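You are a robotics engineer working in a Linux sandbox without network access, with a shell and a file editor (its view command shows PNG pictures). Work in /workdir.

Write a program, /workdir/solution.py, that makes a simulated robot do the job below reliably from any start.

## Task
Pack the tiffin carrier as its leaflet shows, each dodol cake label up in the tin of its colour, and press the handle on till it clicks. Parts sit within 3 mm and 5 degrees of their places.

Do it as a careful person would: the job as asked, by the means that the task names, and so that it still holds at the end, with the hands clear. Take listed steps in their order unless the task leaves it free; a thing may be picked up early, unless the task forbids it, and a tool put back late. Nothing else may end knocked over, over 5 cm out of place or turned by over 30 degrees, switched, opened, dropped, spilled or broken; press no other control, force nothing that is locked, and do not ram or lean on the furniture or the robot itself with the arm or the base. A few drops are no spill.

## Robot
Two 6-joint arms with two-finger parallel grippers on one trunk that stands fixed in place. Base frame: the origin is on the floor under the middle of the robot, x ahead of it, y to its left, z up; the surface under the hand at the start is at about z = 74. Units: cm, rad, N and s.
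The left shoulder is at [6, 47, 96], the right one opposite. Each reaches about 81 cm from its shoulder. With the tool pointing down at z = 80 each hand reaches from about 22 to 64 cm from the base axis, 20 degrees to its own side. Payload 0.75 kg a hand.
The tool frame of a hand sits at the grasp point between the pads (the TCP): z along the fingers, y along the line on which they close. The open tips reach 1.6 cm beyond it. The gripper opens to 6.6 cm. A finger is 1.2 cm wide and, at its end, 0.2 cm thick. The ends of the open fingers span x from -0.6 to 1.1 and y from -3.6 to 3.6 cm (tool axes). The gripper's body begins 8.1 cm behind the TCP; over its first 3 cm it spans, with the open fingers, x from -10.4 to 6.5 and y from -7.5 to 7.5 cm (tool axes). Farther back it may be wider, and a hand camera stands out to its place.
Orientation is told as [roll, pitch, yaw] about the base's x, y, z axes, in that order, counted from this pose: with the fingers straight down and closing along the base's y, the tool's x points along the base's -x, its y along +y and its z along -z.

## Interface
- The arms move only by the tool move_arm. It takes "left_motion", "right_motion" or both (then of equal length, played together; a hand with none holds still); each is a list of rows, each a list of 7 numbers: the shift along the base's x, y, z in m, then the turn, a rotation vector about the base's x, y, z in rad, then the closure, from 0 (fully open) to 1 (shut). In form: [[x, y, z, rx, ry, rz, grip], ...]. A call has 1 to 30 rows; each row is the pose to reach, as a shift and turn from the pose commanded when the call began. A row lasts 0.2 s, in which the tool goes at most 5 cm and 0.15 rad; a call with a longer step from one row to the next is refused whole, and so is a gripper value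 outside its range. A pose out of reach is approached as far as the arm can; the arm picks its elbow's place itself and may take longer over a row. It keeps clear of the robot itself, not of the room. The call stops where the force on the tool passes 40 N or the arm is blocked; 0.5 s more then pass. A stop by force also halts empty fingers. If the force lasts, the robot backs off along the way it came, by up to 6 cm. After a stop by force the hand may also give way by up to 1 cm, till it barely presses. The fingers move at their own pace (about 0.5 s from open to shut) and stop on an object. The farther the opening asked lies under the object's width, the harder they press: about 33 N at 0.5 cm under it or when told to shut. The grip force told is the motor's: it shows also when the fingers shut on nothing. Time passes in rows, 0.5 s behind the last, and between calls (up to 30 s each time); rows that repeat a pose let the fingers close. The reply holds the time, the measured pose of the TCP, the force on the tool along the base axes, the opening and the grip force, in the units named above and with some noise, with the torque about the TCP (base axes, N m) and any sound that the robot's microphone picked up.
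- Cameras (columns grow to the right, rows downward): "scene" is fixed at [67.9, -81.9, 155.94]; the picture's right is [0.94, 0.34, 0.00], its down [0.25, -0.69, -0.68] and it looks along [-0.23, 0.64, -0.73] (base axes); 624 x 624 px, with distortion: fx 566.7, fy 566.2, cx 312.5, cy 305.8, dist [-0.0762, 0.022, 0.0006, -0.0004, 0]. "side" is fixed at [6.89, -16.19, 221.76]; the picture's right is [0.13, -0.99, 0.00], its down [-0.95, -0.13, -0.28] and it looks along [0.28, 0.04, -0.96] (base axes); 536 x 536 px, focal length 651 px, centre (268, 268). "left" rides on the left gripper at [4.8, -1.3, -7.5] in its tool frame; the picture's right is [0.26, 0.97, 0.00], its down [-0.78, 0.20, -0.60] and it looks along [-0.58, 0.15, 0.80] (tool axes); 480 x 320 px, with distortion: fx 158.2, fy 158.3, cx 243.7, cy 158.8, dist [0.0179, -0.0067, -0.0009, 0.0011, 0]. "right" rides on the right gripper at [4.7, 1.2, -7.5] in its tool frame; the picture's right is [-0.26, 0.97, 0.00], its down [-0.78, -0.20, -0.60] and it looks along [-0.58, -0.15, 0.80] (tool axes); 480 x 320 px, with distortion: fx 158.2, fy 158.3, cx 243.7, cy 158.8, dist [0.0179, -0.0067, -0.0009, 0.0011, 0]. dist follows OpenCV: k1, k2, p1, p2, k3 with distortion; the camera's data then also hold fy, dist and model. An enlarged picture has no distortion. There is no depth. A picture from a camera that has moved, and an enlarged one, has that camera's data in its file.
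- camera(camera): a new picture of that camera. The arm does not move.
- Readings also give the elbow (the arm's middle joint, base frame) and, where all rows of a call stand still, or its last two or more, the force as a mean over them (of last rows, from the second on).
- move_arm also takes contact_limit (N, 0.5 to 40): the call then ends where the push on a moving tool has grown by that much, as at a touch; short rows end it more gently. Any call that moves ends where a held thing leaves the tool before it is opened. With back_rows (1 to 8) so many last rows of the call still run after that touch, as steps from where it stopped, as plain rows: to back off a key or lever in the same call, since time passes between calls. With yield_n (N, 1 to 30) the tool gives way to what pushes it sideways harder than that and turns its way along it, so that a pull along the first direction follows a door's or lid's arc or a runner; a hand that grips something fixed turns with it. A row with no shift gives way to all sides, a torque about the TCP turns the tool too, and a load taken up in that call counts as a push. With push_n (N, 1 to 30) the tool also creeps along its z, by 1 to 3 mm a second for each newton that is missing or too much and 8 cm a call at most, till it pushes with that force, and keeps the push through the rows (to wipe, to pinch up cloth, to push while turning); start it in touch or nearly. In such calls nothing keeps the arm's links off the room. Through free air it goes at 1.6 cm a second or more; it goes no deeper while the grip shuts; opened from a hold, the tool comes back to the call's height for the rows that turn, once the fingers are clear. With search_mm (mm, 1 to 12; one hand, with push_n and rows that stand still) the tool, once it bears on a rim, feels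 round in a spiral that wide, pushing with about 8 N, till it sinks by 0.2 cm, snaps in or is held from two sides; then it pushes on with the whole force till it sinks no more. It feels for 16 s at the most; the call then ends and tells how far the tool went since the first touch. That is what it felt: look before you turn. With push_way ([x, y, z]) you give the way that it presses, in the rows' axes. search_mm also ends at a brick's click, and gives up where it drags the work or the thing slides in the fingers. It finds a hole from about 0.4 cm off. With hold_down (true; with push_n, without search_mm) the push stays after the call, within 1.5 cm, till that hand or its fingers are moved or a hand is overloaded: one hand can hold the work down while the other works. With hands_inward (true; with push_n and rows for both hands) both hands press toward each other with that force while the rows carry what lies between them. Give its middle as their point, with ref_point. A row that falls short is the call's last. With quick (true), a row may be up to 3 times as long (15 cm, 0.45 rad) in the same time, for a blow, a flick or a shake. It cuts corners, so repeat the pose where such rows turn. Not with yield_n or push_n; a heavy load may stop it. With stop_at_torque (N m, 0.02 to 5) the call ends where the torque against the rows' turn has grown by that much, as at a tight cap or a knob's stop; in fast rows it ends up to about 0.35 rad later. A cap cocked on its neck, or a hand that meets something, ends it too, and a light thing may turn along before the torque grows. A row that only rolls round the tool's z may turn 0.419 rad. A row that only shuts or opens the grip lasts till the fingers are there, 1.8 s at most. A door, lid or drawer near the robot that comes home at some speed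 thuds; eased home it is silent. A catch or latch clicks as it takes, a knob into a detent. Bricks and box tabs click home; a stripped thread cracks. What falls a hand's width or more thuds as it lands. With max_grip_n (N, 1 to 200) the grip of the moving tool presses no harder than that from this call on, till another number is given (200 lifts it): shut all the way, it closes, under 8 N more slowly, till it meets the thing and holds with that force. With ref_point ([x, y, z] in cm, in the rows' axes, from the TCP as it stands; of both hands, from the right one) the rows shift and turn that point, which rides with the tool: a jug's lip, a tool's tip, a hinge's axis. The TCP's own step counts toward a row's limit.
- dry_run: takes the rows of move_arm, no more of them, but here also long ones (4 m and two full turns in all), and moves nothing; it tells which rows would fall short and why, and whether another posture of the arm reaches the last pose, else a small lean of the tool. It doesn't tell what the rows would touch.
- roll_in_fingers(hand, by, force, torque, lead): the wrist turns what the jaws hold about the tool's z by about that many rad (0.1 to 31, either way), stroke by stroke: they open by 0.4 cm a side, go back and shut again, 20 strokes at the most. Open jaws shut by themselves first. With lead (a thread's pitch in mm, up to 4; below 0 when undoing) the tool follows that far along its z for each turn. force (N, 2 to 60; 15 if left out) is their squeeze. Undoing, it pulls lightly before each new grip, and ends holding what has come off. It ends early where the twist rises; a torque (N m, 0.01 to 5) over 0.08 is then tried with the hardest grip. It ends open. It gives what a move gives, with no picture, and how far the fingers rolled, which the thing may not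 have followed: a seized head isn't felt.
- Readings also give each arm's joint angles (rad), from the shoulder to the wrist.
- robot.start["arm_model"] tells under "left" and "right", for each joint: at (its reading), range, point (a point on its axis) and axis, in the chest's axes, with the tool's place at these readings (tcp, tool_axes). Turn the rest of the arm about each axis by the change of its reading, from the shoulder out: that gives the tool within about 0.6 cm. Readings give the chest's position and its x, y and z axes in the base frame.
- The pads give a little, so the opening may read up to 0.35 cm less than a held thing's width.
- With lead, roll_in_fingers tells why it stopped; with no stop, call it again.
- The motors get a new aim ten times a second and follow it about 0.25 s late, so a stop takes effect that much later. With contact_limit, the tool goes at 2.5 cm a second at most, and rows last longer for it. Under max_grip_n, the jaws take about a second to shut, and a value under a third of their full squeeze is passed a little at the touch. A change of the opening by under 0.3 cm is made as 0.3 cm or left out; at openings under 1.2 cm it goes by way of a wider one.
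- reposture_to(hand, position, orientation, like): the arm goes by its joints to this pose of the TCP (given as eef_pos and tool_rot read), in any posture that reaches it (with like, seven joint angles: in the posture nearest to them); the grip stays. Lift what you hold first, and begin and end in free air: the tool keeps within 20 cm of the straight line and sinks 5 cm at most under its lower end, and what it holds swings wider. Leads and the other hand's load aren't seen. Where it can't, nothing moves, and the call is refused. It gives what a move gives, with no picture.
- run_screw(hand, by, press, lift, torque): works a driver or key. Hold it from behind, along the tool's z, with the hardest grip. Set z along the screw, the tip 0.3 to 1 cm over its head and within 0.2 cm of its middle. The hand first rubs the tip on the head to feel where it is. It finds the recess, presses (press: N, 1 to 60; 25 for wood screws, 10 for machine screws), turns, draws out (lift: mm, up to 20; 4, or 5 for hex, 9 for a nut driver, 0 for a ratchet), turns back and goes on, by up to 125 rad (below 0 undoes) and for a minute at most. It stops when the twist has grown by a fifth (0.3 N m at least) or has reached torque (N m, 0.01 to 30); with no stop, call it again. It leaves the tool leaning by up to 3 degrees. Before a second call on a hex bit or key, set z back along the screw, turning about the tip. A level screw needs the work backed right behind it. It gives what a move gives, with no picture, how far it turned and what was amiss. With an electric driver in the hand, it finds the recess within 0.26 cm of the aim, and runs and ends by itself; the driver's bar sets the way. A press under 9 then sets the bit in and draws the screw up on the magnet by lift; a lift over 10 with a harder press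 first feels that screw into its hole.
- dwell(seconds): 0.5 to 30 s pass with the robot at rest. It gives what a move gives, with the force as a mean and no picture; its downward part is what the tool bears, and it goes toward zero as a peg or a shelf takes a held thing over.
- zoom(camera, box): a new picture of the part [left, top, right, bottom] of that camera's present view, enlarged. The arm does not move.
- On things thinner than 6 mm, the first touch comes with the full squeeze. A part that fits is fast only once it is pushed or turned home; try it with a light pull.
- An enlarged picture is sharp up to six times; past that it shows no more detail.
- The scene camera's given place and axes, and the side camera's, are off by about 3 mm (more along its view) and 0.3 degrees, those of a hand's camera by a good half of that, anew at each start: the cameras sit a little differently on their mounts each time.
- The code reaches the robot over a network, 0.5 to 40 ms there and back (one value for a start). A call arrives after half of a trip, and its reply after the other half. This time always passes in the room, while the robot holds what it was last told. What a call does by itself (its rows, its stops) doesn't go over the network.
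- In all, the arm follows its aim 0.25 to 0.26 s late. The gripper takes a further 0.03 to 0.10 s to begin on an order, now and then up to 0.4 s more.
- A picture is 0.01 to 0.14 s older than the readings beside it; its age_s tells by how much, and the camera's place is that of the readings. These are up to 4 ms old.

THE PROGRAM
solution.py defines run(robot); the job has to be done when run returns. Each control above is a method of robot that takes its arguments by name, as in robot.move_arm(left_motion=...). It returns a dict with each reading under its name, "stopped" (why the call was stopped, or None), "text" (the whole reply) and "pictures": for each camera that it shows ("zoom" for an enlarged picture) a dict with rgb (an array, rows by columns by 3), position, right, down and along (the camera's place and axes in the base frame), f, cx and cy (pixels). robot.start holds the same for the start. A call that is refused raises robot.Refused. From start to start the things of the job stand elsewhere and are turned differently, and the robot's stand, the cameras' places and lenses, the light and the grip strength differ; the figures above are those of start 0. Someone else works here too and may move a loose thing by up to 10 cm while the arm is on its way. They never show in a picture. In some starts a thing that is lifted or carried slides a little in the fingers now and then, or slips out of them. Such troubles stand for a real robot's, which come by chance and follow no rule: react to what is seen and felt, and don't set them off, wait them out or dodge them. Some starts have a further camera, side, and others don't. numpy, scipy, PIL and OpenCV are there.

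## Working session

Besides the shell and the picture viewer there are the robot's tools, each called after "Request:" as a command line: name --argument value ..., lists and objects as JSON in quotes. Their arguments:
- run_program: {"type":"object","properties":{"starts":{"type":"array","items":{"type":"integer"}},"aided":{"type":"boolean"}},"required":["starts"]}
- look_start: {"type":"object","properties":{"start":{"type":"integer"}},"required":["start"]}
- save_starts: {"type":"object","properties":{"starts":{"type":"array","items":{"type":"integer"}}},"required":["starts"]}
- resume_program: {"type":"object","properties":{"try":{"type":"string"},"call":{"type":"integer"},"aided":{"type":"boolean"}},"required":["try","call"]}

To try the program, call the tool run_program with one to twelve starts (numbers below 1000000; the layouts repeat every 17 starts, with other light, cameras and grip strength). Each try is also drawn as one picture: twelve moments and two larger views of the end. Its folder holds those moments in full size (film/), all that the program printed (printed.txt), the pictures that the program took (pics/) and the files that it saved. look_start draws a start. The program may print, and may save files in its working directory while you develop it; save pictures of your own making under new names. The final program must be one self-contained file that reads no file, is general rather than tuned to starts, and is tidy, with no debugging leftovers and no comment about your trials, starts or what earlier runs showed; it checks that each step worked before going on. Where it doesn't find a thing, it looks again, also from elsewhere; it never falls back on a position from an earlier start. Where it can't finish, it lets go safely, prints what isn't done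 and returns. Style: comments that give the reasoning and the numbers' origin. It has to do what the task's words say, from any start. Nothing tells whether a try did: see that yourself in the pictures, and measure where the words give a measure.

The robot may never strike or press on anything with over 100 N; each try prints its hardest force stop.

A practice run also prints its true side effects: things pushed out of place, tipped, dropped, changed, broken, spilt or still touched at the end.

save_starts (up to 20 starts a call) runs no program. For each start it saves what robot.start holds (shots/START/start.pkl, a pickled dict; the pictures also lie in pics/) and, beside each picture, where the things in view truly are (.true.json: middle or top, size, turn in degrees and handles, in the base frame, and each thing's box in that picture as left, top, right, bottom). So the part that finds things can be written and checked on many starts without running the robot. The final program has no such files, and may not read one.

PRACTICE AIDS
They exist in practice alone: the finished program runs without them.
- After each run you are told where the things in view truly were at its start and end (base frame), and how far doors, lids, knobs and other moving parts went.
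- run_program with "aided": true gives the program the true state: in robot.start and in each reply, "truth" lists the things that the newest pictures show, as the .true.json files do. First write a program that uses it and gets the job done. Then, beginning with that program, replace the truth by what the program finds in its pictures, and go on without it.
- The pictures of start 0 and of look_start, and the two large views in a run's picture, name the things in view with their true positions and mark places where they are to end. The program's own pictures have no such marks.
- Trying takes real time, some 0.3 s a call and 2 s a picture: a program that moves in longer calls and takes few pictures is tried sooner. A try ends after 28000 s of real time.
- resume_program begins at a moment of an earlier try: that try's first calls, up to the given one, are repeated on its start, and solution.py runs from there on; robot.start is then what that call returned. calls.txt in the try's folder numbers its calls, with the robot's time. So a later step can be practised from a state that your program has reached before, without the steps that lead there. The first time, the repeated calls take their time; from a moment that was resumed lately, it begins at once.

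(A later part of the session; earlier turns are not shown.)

```bash
cd /workdir && ls && wc -l src/*.py tmp/dev.py && cat src/35_parts.py src/60_cell.py
```

```text
build.py
pics
runs
shots
solution.py
src
start0
tmp
  118 src/10_maths.py
  196 src/20_arm.py
  139 src/30_shapes.py
  148 src/35_parts.py
  263 src/40_vision.py
  131 src/50_survey.py
  152 src/60_cell.py
  330 src/70_plan.py
  332 src/80_work.py
   48 tmp/dev.py
 1857 total
# A tin's axes: origin in the middle of its rim, z up, x through its lugs or straps.
RIM, WALL, TIN_HEIGHT, PITCH = 5.0, 4.86, 4.5, 4.0  # WALL: the middle of the wall
STRAP, STRAP_TOP, LUG_BOTTOM = 5.7, 15.4, -1.65
CAKE_RADIUS, CAKE_HEIGHT = 2.8, 2.6  # a cake's origin is the middle of its label
SKIRT, KNOB_TOP = 0.6, 2.2  # below and above the lid's origin, which sits in the rim's plane
GRIP_HEIGHT, GRIP_RADIUS = 4.0, 0.9  # the handle's origin is under the middle of its bar
BOARD = np.array([15.0, 12.5, 0.8])  # half its length, half its width, its thickness
TABLE = 74.0
FLOOR = -4.3  # of a tin, inside

# The leaflet's steps in their order, each with the height of the part's origin over the base's rim.
SEATS = {"green cake": FLOOR + CAKE_HEIGHT}
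for level, colour in enumerate(("yellow", "red", "purple"), 1):
    SEATS[colour + " tin"] = level * PITCH
    SEATS[colour + " cake"] = level * PITCH + FLOOR + CAKE_HEIGHT
SEATS.update(lid=3 * PITCH, handle=STRAP_TOP - 1.2)


def bowl():
    """A tin without lugs: a dark rim, light inside."""
    shape = Shape()
    shape.ring(4.765, 0, 90, -1, 1)
    shape.ring(4.765, -0.16, 90, -1, -1)
    shape.ring(5.015, 0, 48, 1, -1)
    shape.ring(5.015, -0.11, 48, 0, 1)
    shape.ring(4.94, -3.92, 36, 0, 1)
    shape.barrel([0, 0, -3.92], [0, 0, -0.3], 4.94)
    shape.solids.append(Wall(WALL, -TIN_HEIGHT, -0.05))
    return shape


def tin_shape():
    shape = bowl()
    for k in (-1, 1):
        shape.box([5.17 * k, 6.24 * k], [-1.025, 1.025], [LUG_BOTTOM, -0.64], 0.2)
        shape.loop(corners([5.48 * k, 5.925 * k], [-0.71, 0.71], [-0.64])[[0, 1, 3, 2]], 0.2)
    return shape


def base_shape():
    shape = bowl()
    for x in (-STRAP, STRAP):
        shape.box([x - 0.15, x + 0.15], [-0.6, 0.6], [-3.7, 14.8], 0.6)
        shape.loop([[x, -0.6, 14.8], [x, -0.25, STRAP_TOP], [x, 0.25, STRAP_TOP], [x, 0.6, 14.8]], 0.2)
    return shape


def cake_shape():
    shape = Shape()
    shape.ring(1.505, 0, 36, -1)  # the white label, and the coloured ring on it
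    shape.ring(1.38, 0, 24, 1)
    shape.ring(1.27, 0, 24, -1)
    shape.ring(2.78, -0.46, 72, 0, -1)
    shape.ring(2.72, -CAKE_HEIGHT, 72, 0, 1)
    shape.barrel([0, 0, -2.4], [0, 0, -0.5], 2.78, 0.2)
    shape.solids.append(Solid(np.vstack([circle(2.7, -2.55), circle(2.7, -0.45), circle(2.45, 0)])))
    return shape


def lid_shape():
    shape = Shape()
    shape.ring(5.045, 0.24, 100, 0, -1)
    shape.ring(5.045, 0, 100, 0, 1)
    shape.ring(1.085, 1.93, 36, 1, -1)  # the dark knob
    shape.ring(1.085, 0.71, 36, 1, 1)
    shape.barrel([0, 0, 0.75], [0, 0, 1.85], 1.085, 0.2)
    shape.solids.append(Solid(np.vstack([circle(5, 0.03), circle(5, 0.2), circle(1, 0.65)])))
    shape.solids.append(Solid(np.vstack([circle(4.6, -SKIRT), circle(4.6, 0)])))
    shape.solids.append(Solid(np.vstack([circle(1.03, 0.7), circle(1.03, 1.9)])))
    return shape


@functools.cache
def carrier_shape(packed):
    """The base with the parts named in packed; cakes lie too deep to tell anything."""
    shape = base_shape()
    for name in packed:
        if not name.endswith("cake"):
            shape.include(KINDS[name.split()[-1]].shape, SEATS[name])
    return shape


def handle_shape():
    shape = Shape()
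    top = Z * GRIP_HEIGHT
    shape.box([-5.17, 5.17], [-1.0, 1.0], [0.02, 0.38], 0.5)
    shape.barrel(top - 2.5 * X, top + 2.5 * X, GRIP_RADIUS, 0.2)
    shape.solids.append(Solid(np.vstack([circle(r, x)[:, ::-1] + top for r, x in
                                         ((0.62, -3.55), (0.86, -2.5), (0.86, 2.5), (0.62, 3.55))])))
    for k in (-1, 1):
        shape.box([5.17 * k, 6.24 * k], [-1.02, 1.02], [0, 1.47], 0.3)
        shape.barrel(top + 2.6 * k * X, top + 3.6 * k * X, GRIP_RADIUS, 0.2, 0.66)
        shape.loop(circle(0.66, 3.6 * k)[:, ::-1] + top)
        bend = [[k * (4.7 + math.sin(a)), 0, 3.0 + math.cos(a)] for a in np.linspace(0, math.pi / 2, 5)]
        rod = [top + 3.7 * k * X, *bend, [STRAP * k, 0, 1.6]]
        for a, b in zip(rod, rod[1:]):
            shape.barrel(a, b, 0.235)
    return shape


@functools.cache
def gripper_shape(opening, side):
    """The gripper's bodies in tool axes: two fingers, their rail, two cameras, the wrist."""
    shape, g = Shape(), opening / 2
    for k in (-1, 1):
        shape.solids.append(Solid(np.vstack([
            corners([-0.6, 0.65], [k * g, k * (g + 0.25)], [1.6]),
            corners([-2.05, 2.05], [k * (g + 0.3), k * (g + 2.2)], [-3.6]),
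            corners([-2.65, 2.65], [k * (g + 0.6), k * (g + 2.7)], [-5.4, -6.2]),
            corners([-2.2, 1.7], [k * (g + 0.7), k * (g + 2.6)], [-8.1])])))
    for box in (([-3.2, 2.2], [-7.5, 7.5], [-9.9, -7.8]),
                ([3.6, 6.5], [-1.25 * side - 2.2, -1.25 * side + 2.2], [-9.6, -7.7]),
                ([-10.4, -6.5], [-2.2, 2.2], [-12.9, -8.9]),
                ([-6.5, -4], [-1.3, 1.3], [-12.6, -11]),
                ([-4, 2.5], [-2.8, 2.8], [-22, -9.9])):
        shape.solids.append(Solid(corners(*box)))
    return shape


@functools.cache
def finger_shape(opening):
    """All that a hand's own camera sees of it."""
    shape = Shape()
    shape.solids = gripper_shape(opening, 1).solids[:2]
    return shape


def board_shape():
    shape = Shape()
    shape.loop(corners([-BOARD[0], BOARD[0]], [-BOARD[1], BOARD[1]], [0])[[0, 1, 3, 2]], 0.5)
    return shape


# rest: height of the origin over the surface it lies on. foot: radius of what touches that
# surface. span: half its width from above. opening: of the fingers on the way in. force: of the grip; a cake
# dents from 7 N on.
Kind = namedtuple("Kind", "shape rest foot span opening force")
KINDS = {
    "base": Kind(base_shape(), TIN_HEIGHT, 4.9, RIM, 2.8, 200),
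    "tin": Kind(tin_shape(), TIN_HEIGHT, 4.9, RIM, 2.8, 200),
    "cake": Kind(cake_shape(), CAKE_HEIGHT, CAKE_RADIUS, CAKE_RADIUS, FULL_OPENING, 3.5),
    "lid": Kind(lid_shape(), SKIRT, 4.7, 5.1, 4.5, 200),
    "handle": Kind(handle_shape(), 1.0, 6.7, 3.0, 3.4, 200),
    "board": Kind(board_shape(), BOARD[2], 0, 0, 0, 0),
}
BOWL = bowl()




# ----------------------------------------------------------------------------
# What is known of the table, and the looks that keep it up to date
# ----------------------------------------------------------------------------

# Three overlapping squares cover all of the table that either arm can pick from.
TILES, TILE_REACH = [np.array([49, y, TABLE]) for y in (-42, -2, 38)], 26
TOOL_DOUBT = doubts(0.6, 0.6, 3 * DEG, 3 * DEG)  # "some millimetres and mostly 2 to 6 degrees"


class Cell:
    def __init__(self, robot):
        self.robot = robot
        self.left, self.right = self.arms = [Arm(robot, hand) for hand in ("left", "right")]
        self.parts = {}  # the loose parts, and "base" for the carrier as far as it is packed
        self.boards, self.packed, self.area = [], (), None
        self.misses = []  # (kind, place) where a close look showed no such part

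    @property
    def carrier(self):
        return self.parts["base"]

    @property
    def missing(self):
        return [name for name in ("base", *SEATS) if name not in self.parts and name not in self.packed]

    def floor(self, points, margin):
        """The height of the surface under each set of points; NaN if a board's edge comes within margin."""
        height = np.full(points.shape[:-2], TABLE)
        for board in self.boards:
            outside = (np.abs(moved(inverse(board), points)[..., :2]) - BOARD[:2]).max(-1)
            height += np.where(outside.max(-1) < -margin, BOARD[2], np.where(outside.min(-1) < margin, np.nan, 0))
        return height

    def mark_area(self):
        """Only the boards and the strip between them are known to be table with nothing else on it."""
        known = [moved(board, KINDS["board"].shape.cloud) for board in self.boards]
        if len(known) < 2:
            known += [part.points for part in self.parts.values()]
        self.area = ConvexHull(np.vstack(known)[:, :2]).equations

    def beyond(self, points):
        """How far points stand out of the known area, away from the robot or to its sides.

        The leaflet begins 4.5 cm or more behind the boards and leans back by 27 degrees.
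        """
        sides = self.area[self.area[:, 0] > -0.5]
        return (points[..., :2] @ sides[:, :2].T + sides[:, 2]).max(-1) - 3 - 0.4 * (points[..., 2] - TABLE)

    def enlarge(self, camera, C, points, margin):
        """A picture of points with margin cm round them, by a camera that is thought to be at C."""
        whole = self.robot.start["pictures"][camera]
        size = np.array(whole["rgb"].shape[1::-1])
        c = moved(inverse(C), points)
        uv = whole["f"] * c[:, :2] / c[:, 2:].clip(1) + [whole["cx"], whole["cy"]]
        extent = np.ptp(uv, axis=0) + 2 * margin * whole["f"] / max(c[:, 2].mean(), 1)
        half = size / 2 * np.clip((extent / size).max(), 0.18, 1)  # it is sharp up to six times
        middle = np.clip((uv.min(0) + uv.max(0)) / 2, half, size - half)
        return self.robot.zoom(camera=camera, box=[int(k) for k in (*(middle - half), *(middle + half))])[
            "pictures"]["zoom"]

    def screened(self, view, points):
        """The view, told of the parts that may hide some of points."""
        aim, eye = points.mean(0), view.camera[:3, 3]
        radius = norm(points - aim, axis=1).max() + 2
        view.screen(*[part for part in self.parts.values() if from_segment(part.points, aim, eye).min() < radius])
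        return view

    def fixed_view(self, camera, points, margin):
        return View(self.enlarge(camera, camera_pose(self.robot.start["pictures"][camera]), points, margin))

    def hand_view(self, arm, points, margin, doubt=TOOL_DOUBT):
        picture = self.enlarge(arm.hand, arm.tool @ arm.mount, points, margin)
        arm.read = camera_pose(picture) @ inverse(arm.mount)  # the tool creeps a little after a move
        view = View(picture, doubt, arm.read)
        view.T = view.prior = arm.tool
        if arm.load:
            arm.load.T = arm.tool @ arm.hold
        view.screens.append((finger_shape(round(arm.opening, 1)), view, np.eye(4), 0.15))
        return self.screened(view, points)

    def ground(self, view, part):
        """Fit a part that lies on the table to a view; clear of the boards' edges it must lie level."""
        floor = float(self.floor(moved(part.T, part.footprint), 0.6))
        part.level = not math.isnan(floor)
        height, doubt = (floor, 0.05) if part.level else (TABLE + BOARD[2] / 2, 0.2)
        score = rest_on(view, part, height + part.sizes.rest, doubt)
        level = part.flat(part.middle * [1, 1, 0] + Z * height, yaw_of(part.T))
        part.level &= len(self.boards) == 2 or norm(difference(level, part.T)[3:]) < 6 * DEG
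        if part.level:
            part.T = level
        return score

    def find_boards(self, looks):
        found = [(score, T, view) for view, middle, reach in looks
                 for score, T in leads(view, middle, reach, "board", KINDS["board"].shape)]
        for _, T, view in sorted(found, key=lambda lead: -lead[0]):
            if len(self.boards) < 2 and all(norm((T - other)[:2, 3]) > 2 * BOARD[1] for other in self.boards):
                board = Body(KINDS["board"].shape, upright([*T[:2, 3], TABLE + BOARD[2]], yaw_of(T)),
                             doubts(1.0, 0.01, 1e-5, 0.05))
                adjust([view], [board], 0.8)
                if name_of(view, "board", board.T) and match([view], board) > 0.3:
                    self.boards.append(board.T)

    def search(self, looks):
        """Find missing parts in looks, each a view with the middle and reach of what it shows."""
        found = []
        for kind in {name.split()[-1] for name in self.missing}:
            shape = {"base": carrier_shape(self.packed), "tin": BOWL}.get(kind, KINDS[kind].shape)
            for view, middle, reach in looks:
                for score, T in leads(view, middle, reach, kind, shape):
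                    misses = sum(k == kind and norm((p - T[:3, 3])[:2]) < 3 for k, p in self.misses)
                    found.append((score - 0.1 * misses, kind, T, view))
        for _, kind, T, view in sorted(found, key=lambda lead: -lead[0]):
            part = Part(kind, T)
            if (not any(name.endswith(kind) for name in self.missing)
                    or any(norm((other.middle - part.middle)[:2]) < 3.5 for other in self.parts.values())):
                continue
            if kind == "base":
                part.shape = carrier_shape(self.packed)
            _, part.T = find(view, part, 1.0, spin=math.pi / 2)
            part.name = name_of(view, kind, part.T)
            if part.name in self.missing and self.ground(view, part) > SEEN:
                self.parts[part.name] = part

    def track(self, part, view):
        """Refresh a part's pose from a fixed view, or drop the part if it plainly isn't there."""
        view.screens = []
        if self.screened(view, part.points).shows(part.points, part).mean() > 0.5:
            _, part.T = find(view, part, 1.5, spin=math.pi / 2)
            if name_of(view, part.kind, part.T) != part.name or self.ground(view, part) < SEEN:
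                del self.parts[part.name]
        view.screens = []

    def survey(self, camera="scene"):
        """With both arms parked: see that each part is where it was, and find those that aren't."""
        looks = [(self.fixed_view(camera, middle[None], TILE_REACH + 1), middle, TILE_REACH) for middle in TILES]
        if len(self.boards) < 2:
            self.find_boards(looks)
        for part in list(self.parts.values()):
            self.track(part, min(looks, key=lambda look: norm(look[1] - part.middle))[0])
        self.search(looks)
        if self.boards or self.parts:
            self.mark_area()
        #D dbg_parts(self, "survey")

    def inspect(self, part):
        """A picture of this part alone tells its tilt far better than the survey."""
        self.track(part, self.fixed_view("scene", part.points, 2.5))
        if part.name not in self.parts:
            raise Trouble(f"the {part.name} is not where the survey showed it")
```

```bash
cd /workdir && cat src/70_plan.py
```

```text
# ----------------------------------------------------------------------------
# Planning: grasps, places, and what to move next
# ----------------------------------------------------------------------------
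# Costs are reckoned in relays: 1 is as bad as picking a part up once more.

PAD = 0.7  # the middle of the pads lies this far beyond the TCP
HOVER = 9.0  # from here a hand's camera sees all of a part, with room for it to lie 3 cm off
UPRIGHT_REACH = 56.0  # from the shoulder, for an upright tool at table height and hovering over it
# approach, held: the tool's pose in the part's axes before and after the fingers shut.
# width: what the opening may then read.
Grasp = namedtuple("Grasp", "approach held width cost")
Move = namedtuple("Move", "name arm grasp goal final cost")


def tool_axes(roll, lean=0):
    """Fingers down, rolled about the upright and leant about the closing line (degrees)."""
    return turn(Z * roll * DEG) @ DOWN @ turn(Y * lean * DEG)


def grasp_at(pad, R, width, cost, tip=np.zeros(3)):
    """The pads round the point pad. On a thin wall the tool may come in turned by the
    rotation vector tip, since the pads swing the part into line as they shut."""
    return Grasp(*(pose(Q, pad - PAD * Q[:, 2]) for Q in (turn(tip) @ R, R)), width, cost)


def wall_grasps(leans, final):
    """On a tin's wall, away from its lugs; tipped outward only, which lifts the tin's far side."""
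    for where in (90, 270) if final else (45, 67, 90, 113, 135, 225, 247, 270, 293, 315):
        for side, lean, tip in itertools.product((-90, 90), leans, (0,) if final else (0, 10, 20)):
            out = heading(where * DEG)
            yield grasp_at(WALL * out - 1.3 * math.cos(lean * DEG) * Z, tool_axes(where + side, lean),
                           (0.08, 0.9), abs(lean) / 130 + tip / 70, np.cross(Z, out) * tip * DEG)


def handle_grasps(leans, final):
    """On a handle that lies on either side: across its grip or, if only to move it, on its bar."""
    for roll, up, lean in itertools.product((0, 180), (-1, 1), leans):
        for slant in (0, 10, 20) if final else (0, -12, 12, 24):  # above 0 from the grip's side
            R = turn(X * up * (slant - 90) * DEG) @ tool_axes(roll, lean)
            # The grip's axis lies 0.95 over the table; the shut fingers end 0.1 over it, or higher.
            corner = 1.15 * abs(R[1, 1]) + 0.6 * abs(R[1, 0])
            beyond = min((0.85 - corner) / abs(R[1, 2]), 0.75)
            if beyond > 0.35:
                yield grasp_at(GRIP_HEIGHT * Z + (beyond - 0.9) * R[:, 2], R, (1.4, 2.1),
                               abs(lean) / 130 + abs(slant) / 80)
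        for tip in () if final else (0, 15, 30):
            yield grasp_at(np.array([0, 0.35 * up, 0.2]), turn(X * -up * math.pi / 2) @ tool_axes(roll, lean),
                           (0.08, 0.8), 0.1 + abs(lean) / 130 + tip / 90, X * -up * tip * DEG)


def round_grasps(kind, leans, final):
    """On the lid's knob, or across a cake: high up to pack it, since the fingers widen and the tin is narrow."""
    for roll, lean in itertools.product(range(0, 360, 15), leans):
        height, width = ((1.85 - abs(lean) / 130, (1.7, 2.4)) if kind == "lid"
                         else (-0.45 if final else -0.9, (5.0, 5.9)))
        yield grasp_at(Z * height, tool_axes(roll, lean), width, abs(lean) / 130)


@functools.cache
def grasps(kind, final):
    """The ways to hold a kind of part; final ones suit putting it in the carrier.

    A leaning tool reaches up to 15 cm farther, but only an upright one passes between the straps.
    """
    leans = (0,) if final else (0, -14, 14, -27, 27, -38, 38, -48, 48)
    found = (wall_grasps(leans, final) if kind in ("tin", "base") else
             handle_grasps(leans, final) if kind == "handle" else round_grasps(kind, leans, final))
    # The gripper's body must clear the part itself, and its fingers a base's straps.
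    shape, points = gripper_shape(KINDS[kind].opening, 1), KINDS[kind].shape.cloud
    mirrored = gripper_shape(KINDS[kind].opening, -1)
    points = points[points[:, 2] > 0.5] if kind == "base" else points
    return [grasp for grasp in found if all(hand_gap(hand, T, points, kind == "base") > 0.7
                                            for hand in (shape, mirrored) for T in grasp[:2])]


def hand_gap(shape, T, points, fingers=True):
    """The least distance, up to 9 cm, from a gripper at T to points."""
    local = moved(inverse(T), points)
    local = local[norm(local + 9 * Z, axis=1) < 20]
    return min(solid.distance(local).min(initial=9) for solid in shape.solids[0 if fingers else 2:])


def arm_gap(arm, shape, T, points):
    elbow, wrist, _ = arm.links(arm.solve(T))
    return min(hand_gap(shape, T, points), from_segment(points, elbow, wrist).min(initial=9) - FOREARM_RADIUS)


def by_cost(costs, most):
    """The indices of the lowest finite costs, in order."""
    finite = np.flatnonzero(np.isfinite(costs))
    return zip(*np.unravel_index(finite[np.argsort(costs.flat[finite], kind="stable")[:most]], costs.shape))


def entry_height(part):
    """How far over its seat a part is 2 cm clear of the straps' tips."""
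    return STRAP_TOP + 2 - part.shape.cloud[:, 2].min() - SEATS[part.name]


class Planner:
    """Chooses moves, on its own copy of the table.

    Where the base is set out, neither arm reaches over it with an upright tool.
    So it is first brought to a site within the right arm's reach; that arm
    packs, while the left one brings the tins over and watches from the side.
    """

    def __init__(self, cell, site=None):
        self.cell, self.left, self.right = cell, cell.left, cell.right
        self.parts = {name: copy.copy(part) for name, part in cell.parts.items()}
        self.carrier, self.steps, self.seats = self.parts["base"], list(SEATS)[len(cell.packed):], {}
        self.site = self.carrier.T[:3, 3] if site is None else site
        grid = corners(np.arange(20, 76, 1.5), np.arange(-66, 66, 1.5), [0])
        self.grid = grid[(grid[:, :2] @ cell.area[:, :2].T + cell.area[:, 2]).max(1) < -3]

    def others(self, *ignored):
        names = [part.name for part in ignored]
        return [part for part in self.parts.values() if part.name not in names]

    def overhang(self, arm, part, Ts):
        """For an array of tool poses, how much farther out than part the gripper stands."""
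        points = moved(Ts, gripper_shape(part.sizes.opening, arm.side).hull.vertices)
        return (self.cell.beyond(points).max(-1) - max(self.cell.beyond(part.points).max(), 0)).clip(0)

    def fits(self, arm, part, grasp, T, obstacles):
        """Whether the arm can come in to T along its fingers, clear of the table and of obstacles."""
        if not (arm.reaches(T) and arm.reaches(backed(T, HOVER))):
            return False
        shape = gripper_shape(part.sizes.opening, arm.side)
        if any(moved(T, solid.vertices)[:, 2].min() < TABLE + BOARD[2] + 1 for solid in shape.solids[2:]):
            return False
        for solid in finger_shape(grasp.width[0]).solids:  # a fingertip may just brush the surface
            tip = min(moved(T, solid.vertices), key=lambda p: p[2])
            if tip[2] < np.nan_to_num(self.cell.floor(tip[None], 0.3), nan=TABLE + BOARD[2]) - 0.15:
                return False
        points = np.vstack([np.zeros((0, 3))] + [other.points for other in obstacles])
        return all(arm_gap(arm, shape, backed(T, d), points) > 1.2 for d in (0, HOVER / 2, HOVER))

    def seat(self, part, grasp):
        """The cost and the pose of part in the carrier, turned to leave the gripper the most room."""
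        key = part.name, part.round or id(grasp)
        if key not in self.seats:
            carrier, options = self.carrier, [(np.inf, np.eye(4))]
            home = upright(carrier.T[:3, 3] + Z * SEATS[part.name], yaw_of(carrier.T))
            straps = carrier.points[carrier.shape.cloud[:, 2] > max(SEATS[part.name] + 2, 0.5)]
            points = np.vstack([straps] + [other.points for other in self.others(part, carrier)])
            shape = gripper_shape(part.sizes.opening, self.right.side)
            towards = unit((self.left.shoulder - home[:3, 3]) * [1, 1, 0])
            for yaw in range(0, 360, 6 if part.round else 180):
                tool = home @ pose(turn(Z * yaw * DEG)) @ grasp.held
                way = [shifted(tool, Z * h) for h in np.linspace(0, entry_height(part), 4)]
                if self.right.reaches(way[0]) and self.right.reaches(way[-1]):
                    gap = min(arm_gap(self.right, shape, T, points) for T in way)
                    in_view = max(0, (backed(tool, 10) - home)[:3, 3] @ towards)
                    if gap > 0.4:
                        options.append((self.right.effort(tool) + max(0, 1.8 - gap) + 0.1 * in_view, tool))
            self.seats[key] = min(options, key=lambda option: option[0])
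        cost, tool = self.seats[key]
        return cost, tool @ inverse(grasp.held)

    def direct(self, part, T, ignored=()):
        """The move that takes part from T straight into the carrier, if there is one."""
        table = grasps(part.kind, True)
        Ts = T @ np.array([grasp.approach for grasp in table])
        costs = self.right.effort(Ts) + [grasp.cost + self.seat(part, grasp)[0] for grasp in table]
        costs[self.overhang(self.right, Part(part.name, T), Ts) > 0.5] = np.inf
        for k, in by_cost(costs, len(table)):
            if self.fits(self.right, part, table[k], Ts[k], self.others(part, *ignored)):
                return Move(part.name, self.right, table[k], self.seat(part, table[k])[1], True, 0)
        return None

    def hampers(self, site, p, kind):
        """Whether a carrier at site is in the right arm's way to a part at p.

        The gripper's body spans up to 8 cm, and the forearm is lower than the straps for 22 cm.
        """
        p, site = p * [1, 1, 0], site * [1, 1, 0]
        elbow = p + 22 * unit((self.right.shoulder - p) * [1, 1, 0])
        return from_segment(site, p, elbow) < (16 if kind == "tin" else 13)

    def places(self, part, costs, yaws, kept):
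        """Poses for part at the grid's points, their costs, and where each other part is in the way.

        costs and yaws are told for each point; the parts in kept may not be moved aside.
        """
        finite = np.isfinite(costs)
        yaws = np.broadcast_to(yaws, (len(costs), np.shape(yaws)[-1]))[finite]
        spots, costs = (np.repeat(k[finite], yaws.shape[1], 0) for k in (self.grid, costs))
        Ts = upright(spots, yaws.ravel()) @ part.flat(np.zeros(3), 0)
        floors = self.cell.floor(moved(Ts, part.footprint), 0.9)
        costs = costs + 0.5 * np.isnan(floors)  # set on a board's edge, a part tips a little
        Ts[:, 2, 3] += np.nan_to_num(floors, nan=TABLE + BOARD[2])
        discs, blocked = moved(Ts, part.discs)[:, :, None, :2], {}
        for other in self.others(part):
            gap = (norm(discs - moved(other.T, other.discs)[:, :2], axis=-1).min((1, 2))
                   - part.sizes.span - other.sizes.span)
            blocked[other] = gap < 2.0
            price = np.inf if other in kept or other is self.carrier else 1.3
            costs = costs + 0.3 * np.exp(-gap.clip(0) / 3) + np.where(blocked[other], price, 0)
        return Ts, costs, blocked

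    def spots(self, part, costs, kept):
        if part is not self.carrier:
            costs = np.where(self.hampers(self.site, self.grid, part.kind), np.inf, costs)
        return self.places(part, costs, np.arange(0, 360, 15) * DEG, kept)

    def nearer(self, part, kept):
        """Places from which the right arm can take part with an upright tool."""
        right = self.right.distance(self.grid)
        reach = UPRIGHT_REACH + (WALL if part.kind in ("tin", "base") else 1)
        costs = np.where((right < reach) & (right > 28), 0.03 * (right - 52).clip(0), np.inf)
        return self.spots(part, costs, kept)

    def aside(self, part, kept, reserved):
        """Places away from the points reserved; best where the right arm alone reaches them."""
        right, left = self.right.distance(self.grid), self.left.distance(self.grid)
        costs = (1.0 * (right > UPRIGHT_REACH - 1) + 0.7 * ((left < 70) & (right < UPRIGHT_REACH + 12))
                 + 0.004 * norm((self.grid - part.middle)[:, :2], axis=1))
        room = part.sizes.span + np.ptp(part.discs[:, 0]) / 2 + 10  # 10: any other part's half length and a gap
        nearest = np.minimum(left, right)
        apart = norm((self.grid[:, None] - reserved)[..., :2], axis=-1).min(1)
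        costs[(nearest > UPRIGHT_REACH + 4) | (nearest < 28) | (apart < room)] = np.inf
        return self.spots(part, costs, kept)

    def holds(self, arm, part):
        """(arm, grasp, cost) with which the arm can pick part up: the cheapest six of each lean."""
        table, found = grasps(part.kind, False), {}
        Ts = part.T @ np.array([grasp.approach for grasp in table])
        costs = arm.effort(Ts) + 0.15 * self.overhang(arm, part, Ts) + [grasp.cost for grasp in table]
        for k, in by_cost(costs, len(table)):
            alike = found.setdefault(round(math.asin(abs(Ts[k, 2, 0])) / (12 * DEG)), [])
            if len(alike) < 6 and self.fits(arm, part, table[k], Ts[k], self.others(part)):
                alike.append((arm, table[k], costs[k]))
        return sum(found.values(), [])

    def relay(self, part, places, useful=None):
        """The cheapest move of part to one of places, and the parts that are in its way there."""
        holds = [hold for arm in self.cell.arms for hold in self.holds(arm, part)]
        (Ts, costs, blocked), useless = places, set()
        open_places, = np.nonzero(np.isfinite(costs))
        table = np.full((len(holds), len(Ts)), np.inf)
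        for row, (arm, grasp, cost) in zip(table, holds):
            row[open_places] = cost + costs[open_places] + arm.effort(Ts[open_places] @ grasp.held)
        for h, k in by_cost(table, 3000):
            (arm, grasp, cost), blockers = holds[h], [other for other in blocked if blocked[other][k]]
            if k not in useless and self.fits(arm, part, grasp, Ts[k] @ grasp.held, self.others(part, *blockers)):
                if useful is None or useful(part, Ts[k], blockers):
                    return Move(part.name, arm, grasp, Ts[k], False, 1 + cost), blockers
                useless.add(k)
        return None, []

    def way(self, part, reserved=(), useful=None):
        """The move that brings part nearer or, with points reserved, out of their way.

        If something lies on its best place, the move that clears that comes first.
        """
        kept = self.others() if len(reserved) > 1 else []
        while True:
            places = self.aside(part, kept, reserved) if reserved else self.nearer(part, kept)
            move, blockers = self.relay(part, places, useful)
            if not blockers:
                return move
            clearing = [self.way(other, [*reserved, move.goal[:3, 3]]) for other in blockers]
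            if all(clearing):
                return clearing[0]
            kept += [other for other, way in zip(blockers, clearing) if not way]

    def best_yaw(self, p):
        """The straps stand side by side as seen from the left arm."""
        return bearing(self.left.shoulder - p) + math.pi / 2

    def site_costs(self, p, slack):
        """For the carrier at points p. The right arm must reach over its straps, the left
        one must come near enough to watch, and there must be room for a tin where both reach."""
        shared = self.grid[(self.right.distance(self.grid) < UPRIGHT_REACH + 3) & (self.left.distance(self.grid) < 68)]
        room = (~self.hampers(p[:, None], shared, "tin")).sum(1)
        right, left = self.right.distance(p), self.left.distance(p)
        return np.where((right > 37 - slack) & (right < 50.5 + slack) & (left < 95 + slack) & (room > 6 - 3 * slack),
                        0.01 * np.abs(right - 45) + 0.04 * (left - 82).clip(0) + np.exp(-room / 20), np.inf)

    @property
    def sited(self):
        """Whether the carrier stands fit for packing; once packing has begun it is left where it is."""
        T, p = self.carrier.T, self.carrier.T[:3, 3]
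        return len(self.steps) < len(SEATS) or bool(
            tilt_of(T) < 2.5 * DEG and np.isfinite(self.site_costs(p[None], 2.0)[0])
            and abs(wrap(yaw_of(T) - self.best_yaw(p), math.pi)) < 30 * DEG
            and not any(self.hampers(p, other.middle, other.kind) for other in self.others(self.carrier)
                        if norm((p - self.site)[:2]) > 3))

    def next_move(self):
        if self.sited:
            self.site, part = self.carrier.T[:3, 3], self.parts[self.steps[0]]
            return self.direct(part, part.T) or self.way(part, useful=self.direct)
        here = np.where(norm((self.grid - self.site)[:, :2], axis=1) < 1, 0, np.inf)
        places = self.places(self.carrier, here, self.best_yaw(self.site) + DEG * np.r_[-18:19:9, 162:199:9], [])
        blockers = [other for other, where in places[2].items()
                    if where.all() or self.hampers(self.site, other.middle, other.kind)]
        if blockers:
            return next(filter(None, (self.way(other, [self.site]) for other in blockers)), None)
        move, blockers = self.relay(self.carrier, places)
        return move if move and not blockers else self.way(self.carrier)

    def rehearse(self, most):
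        """The cost of all that is left to do; infinite if it gets stuck or comes to more than most."""
        cost = 0
        while self.steps:
            move = self.next_move()
            if move is None or cost + move.cost > most:
                return np.inf
            cost += move.cost
            self.parts[move.name].T, self.seats = move.goal, {}
            if move.final:
                del self.parts[self.steps.pop(0)]
        return cost

    def choose_site(self):
        """The level site, of those that look best and lie 4 cm apart, whose rehearsal costs least."""
        costs = self.site_costs(self.grid, 0)
        costs[np.isnan(self.cell.floor(self.grid[:, None] + circle(RIM, 0), 0.9))] = np.inf
        looks = costs + sum(1.0 * self.hampers(self.grid, part.middle, part.kind) for part in self.others(self.carrier))
        best, site = 22, None  # no table has needed half as many relays
        for _ in range(20):
            k = looks.argmin()
            if looks[k] + 3 < best:  # the base and two tins at least have to be brought
                cost = costs[k] + Planner(self.cell, self.grid[k]).rehearse(best - costs[k])
                best, site = (cost, self.grid[k]) if cost < best else (best, site)
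            looks[norm(self.grid - self.grid[k], axis=1) < 4] = np.inf
        return site
```

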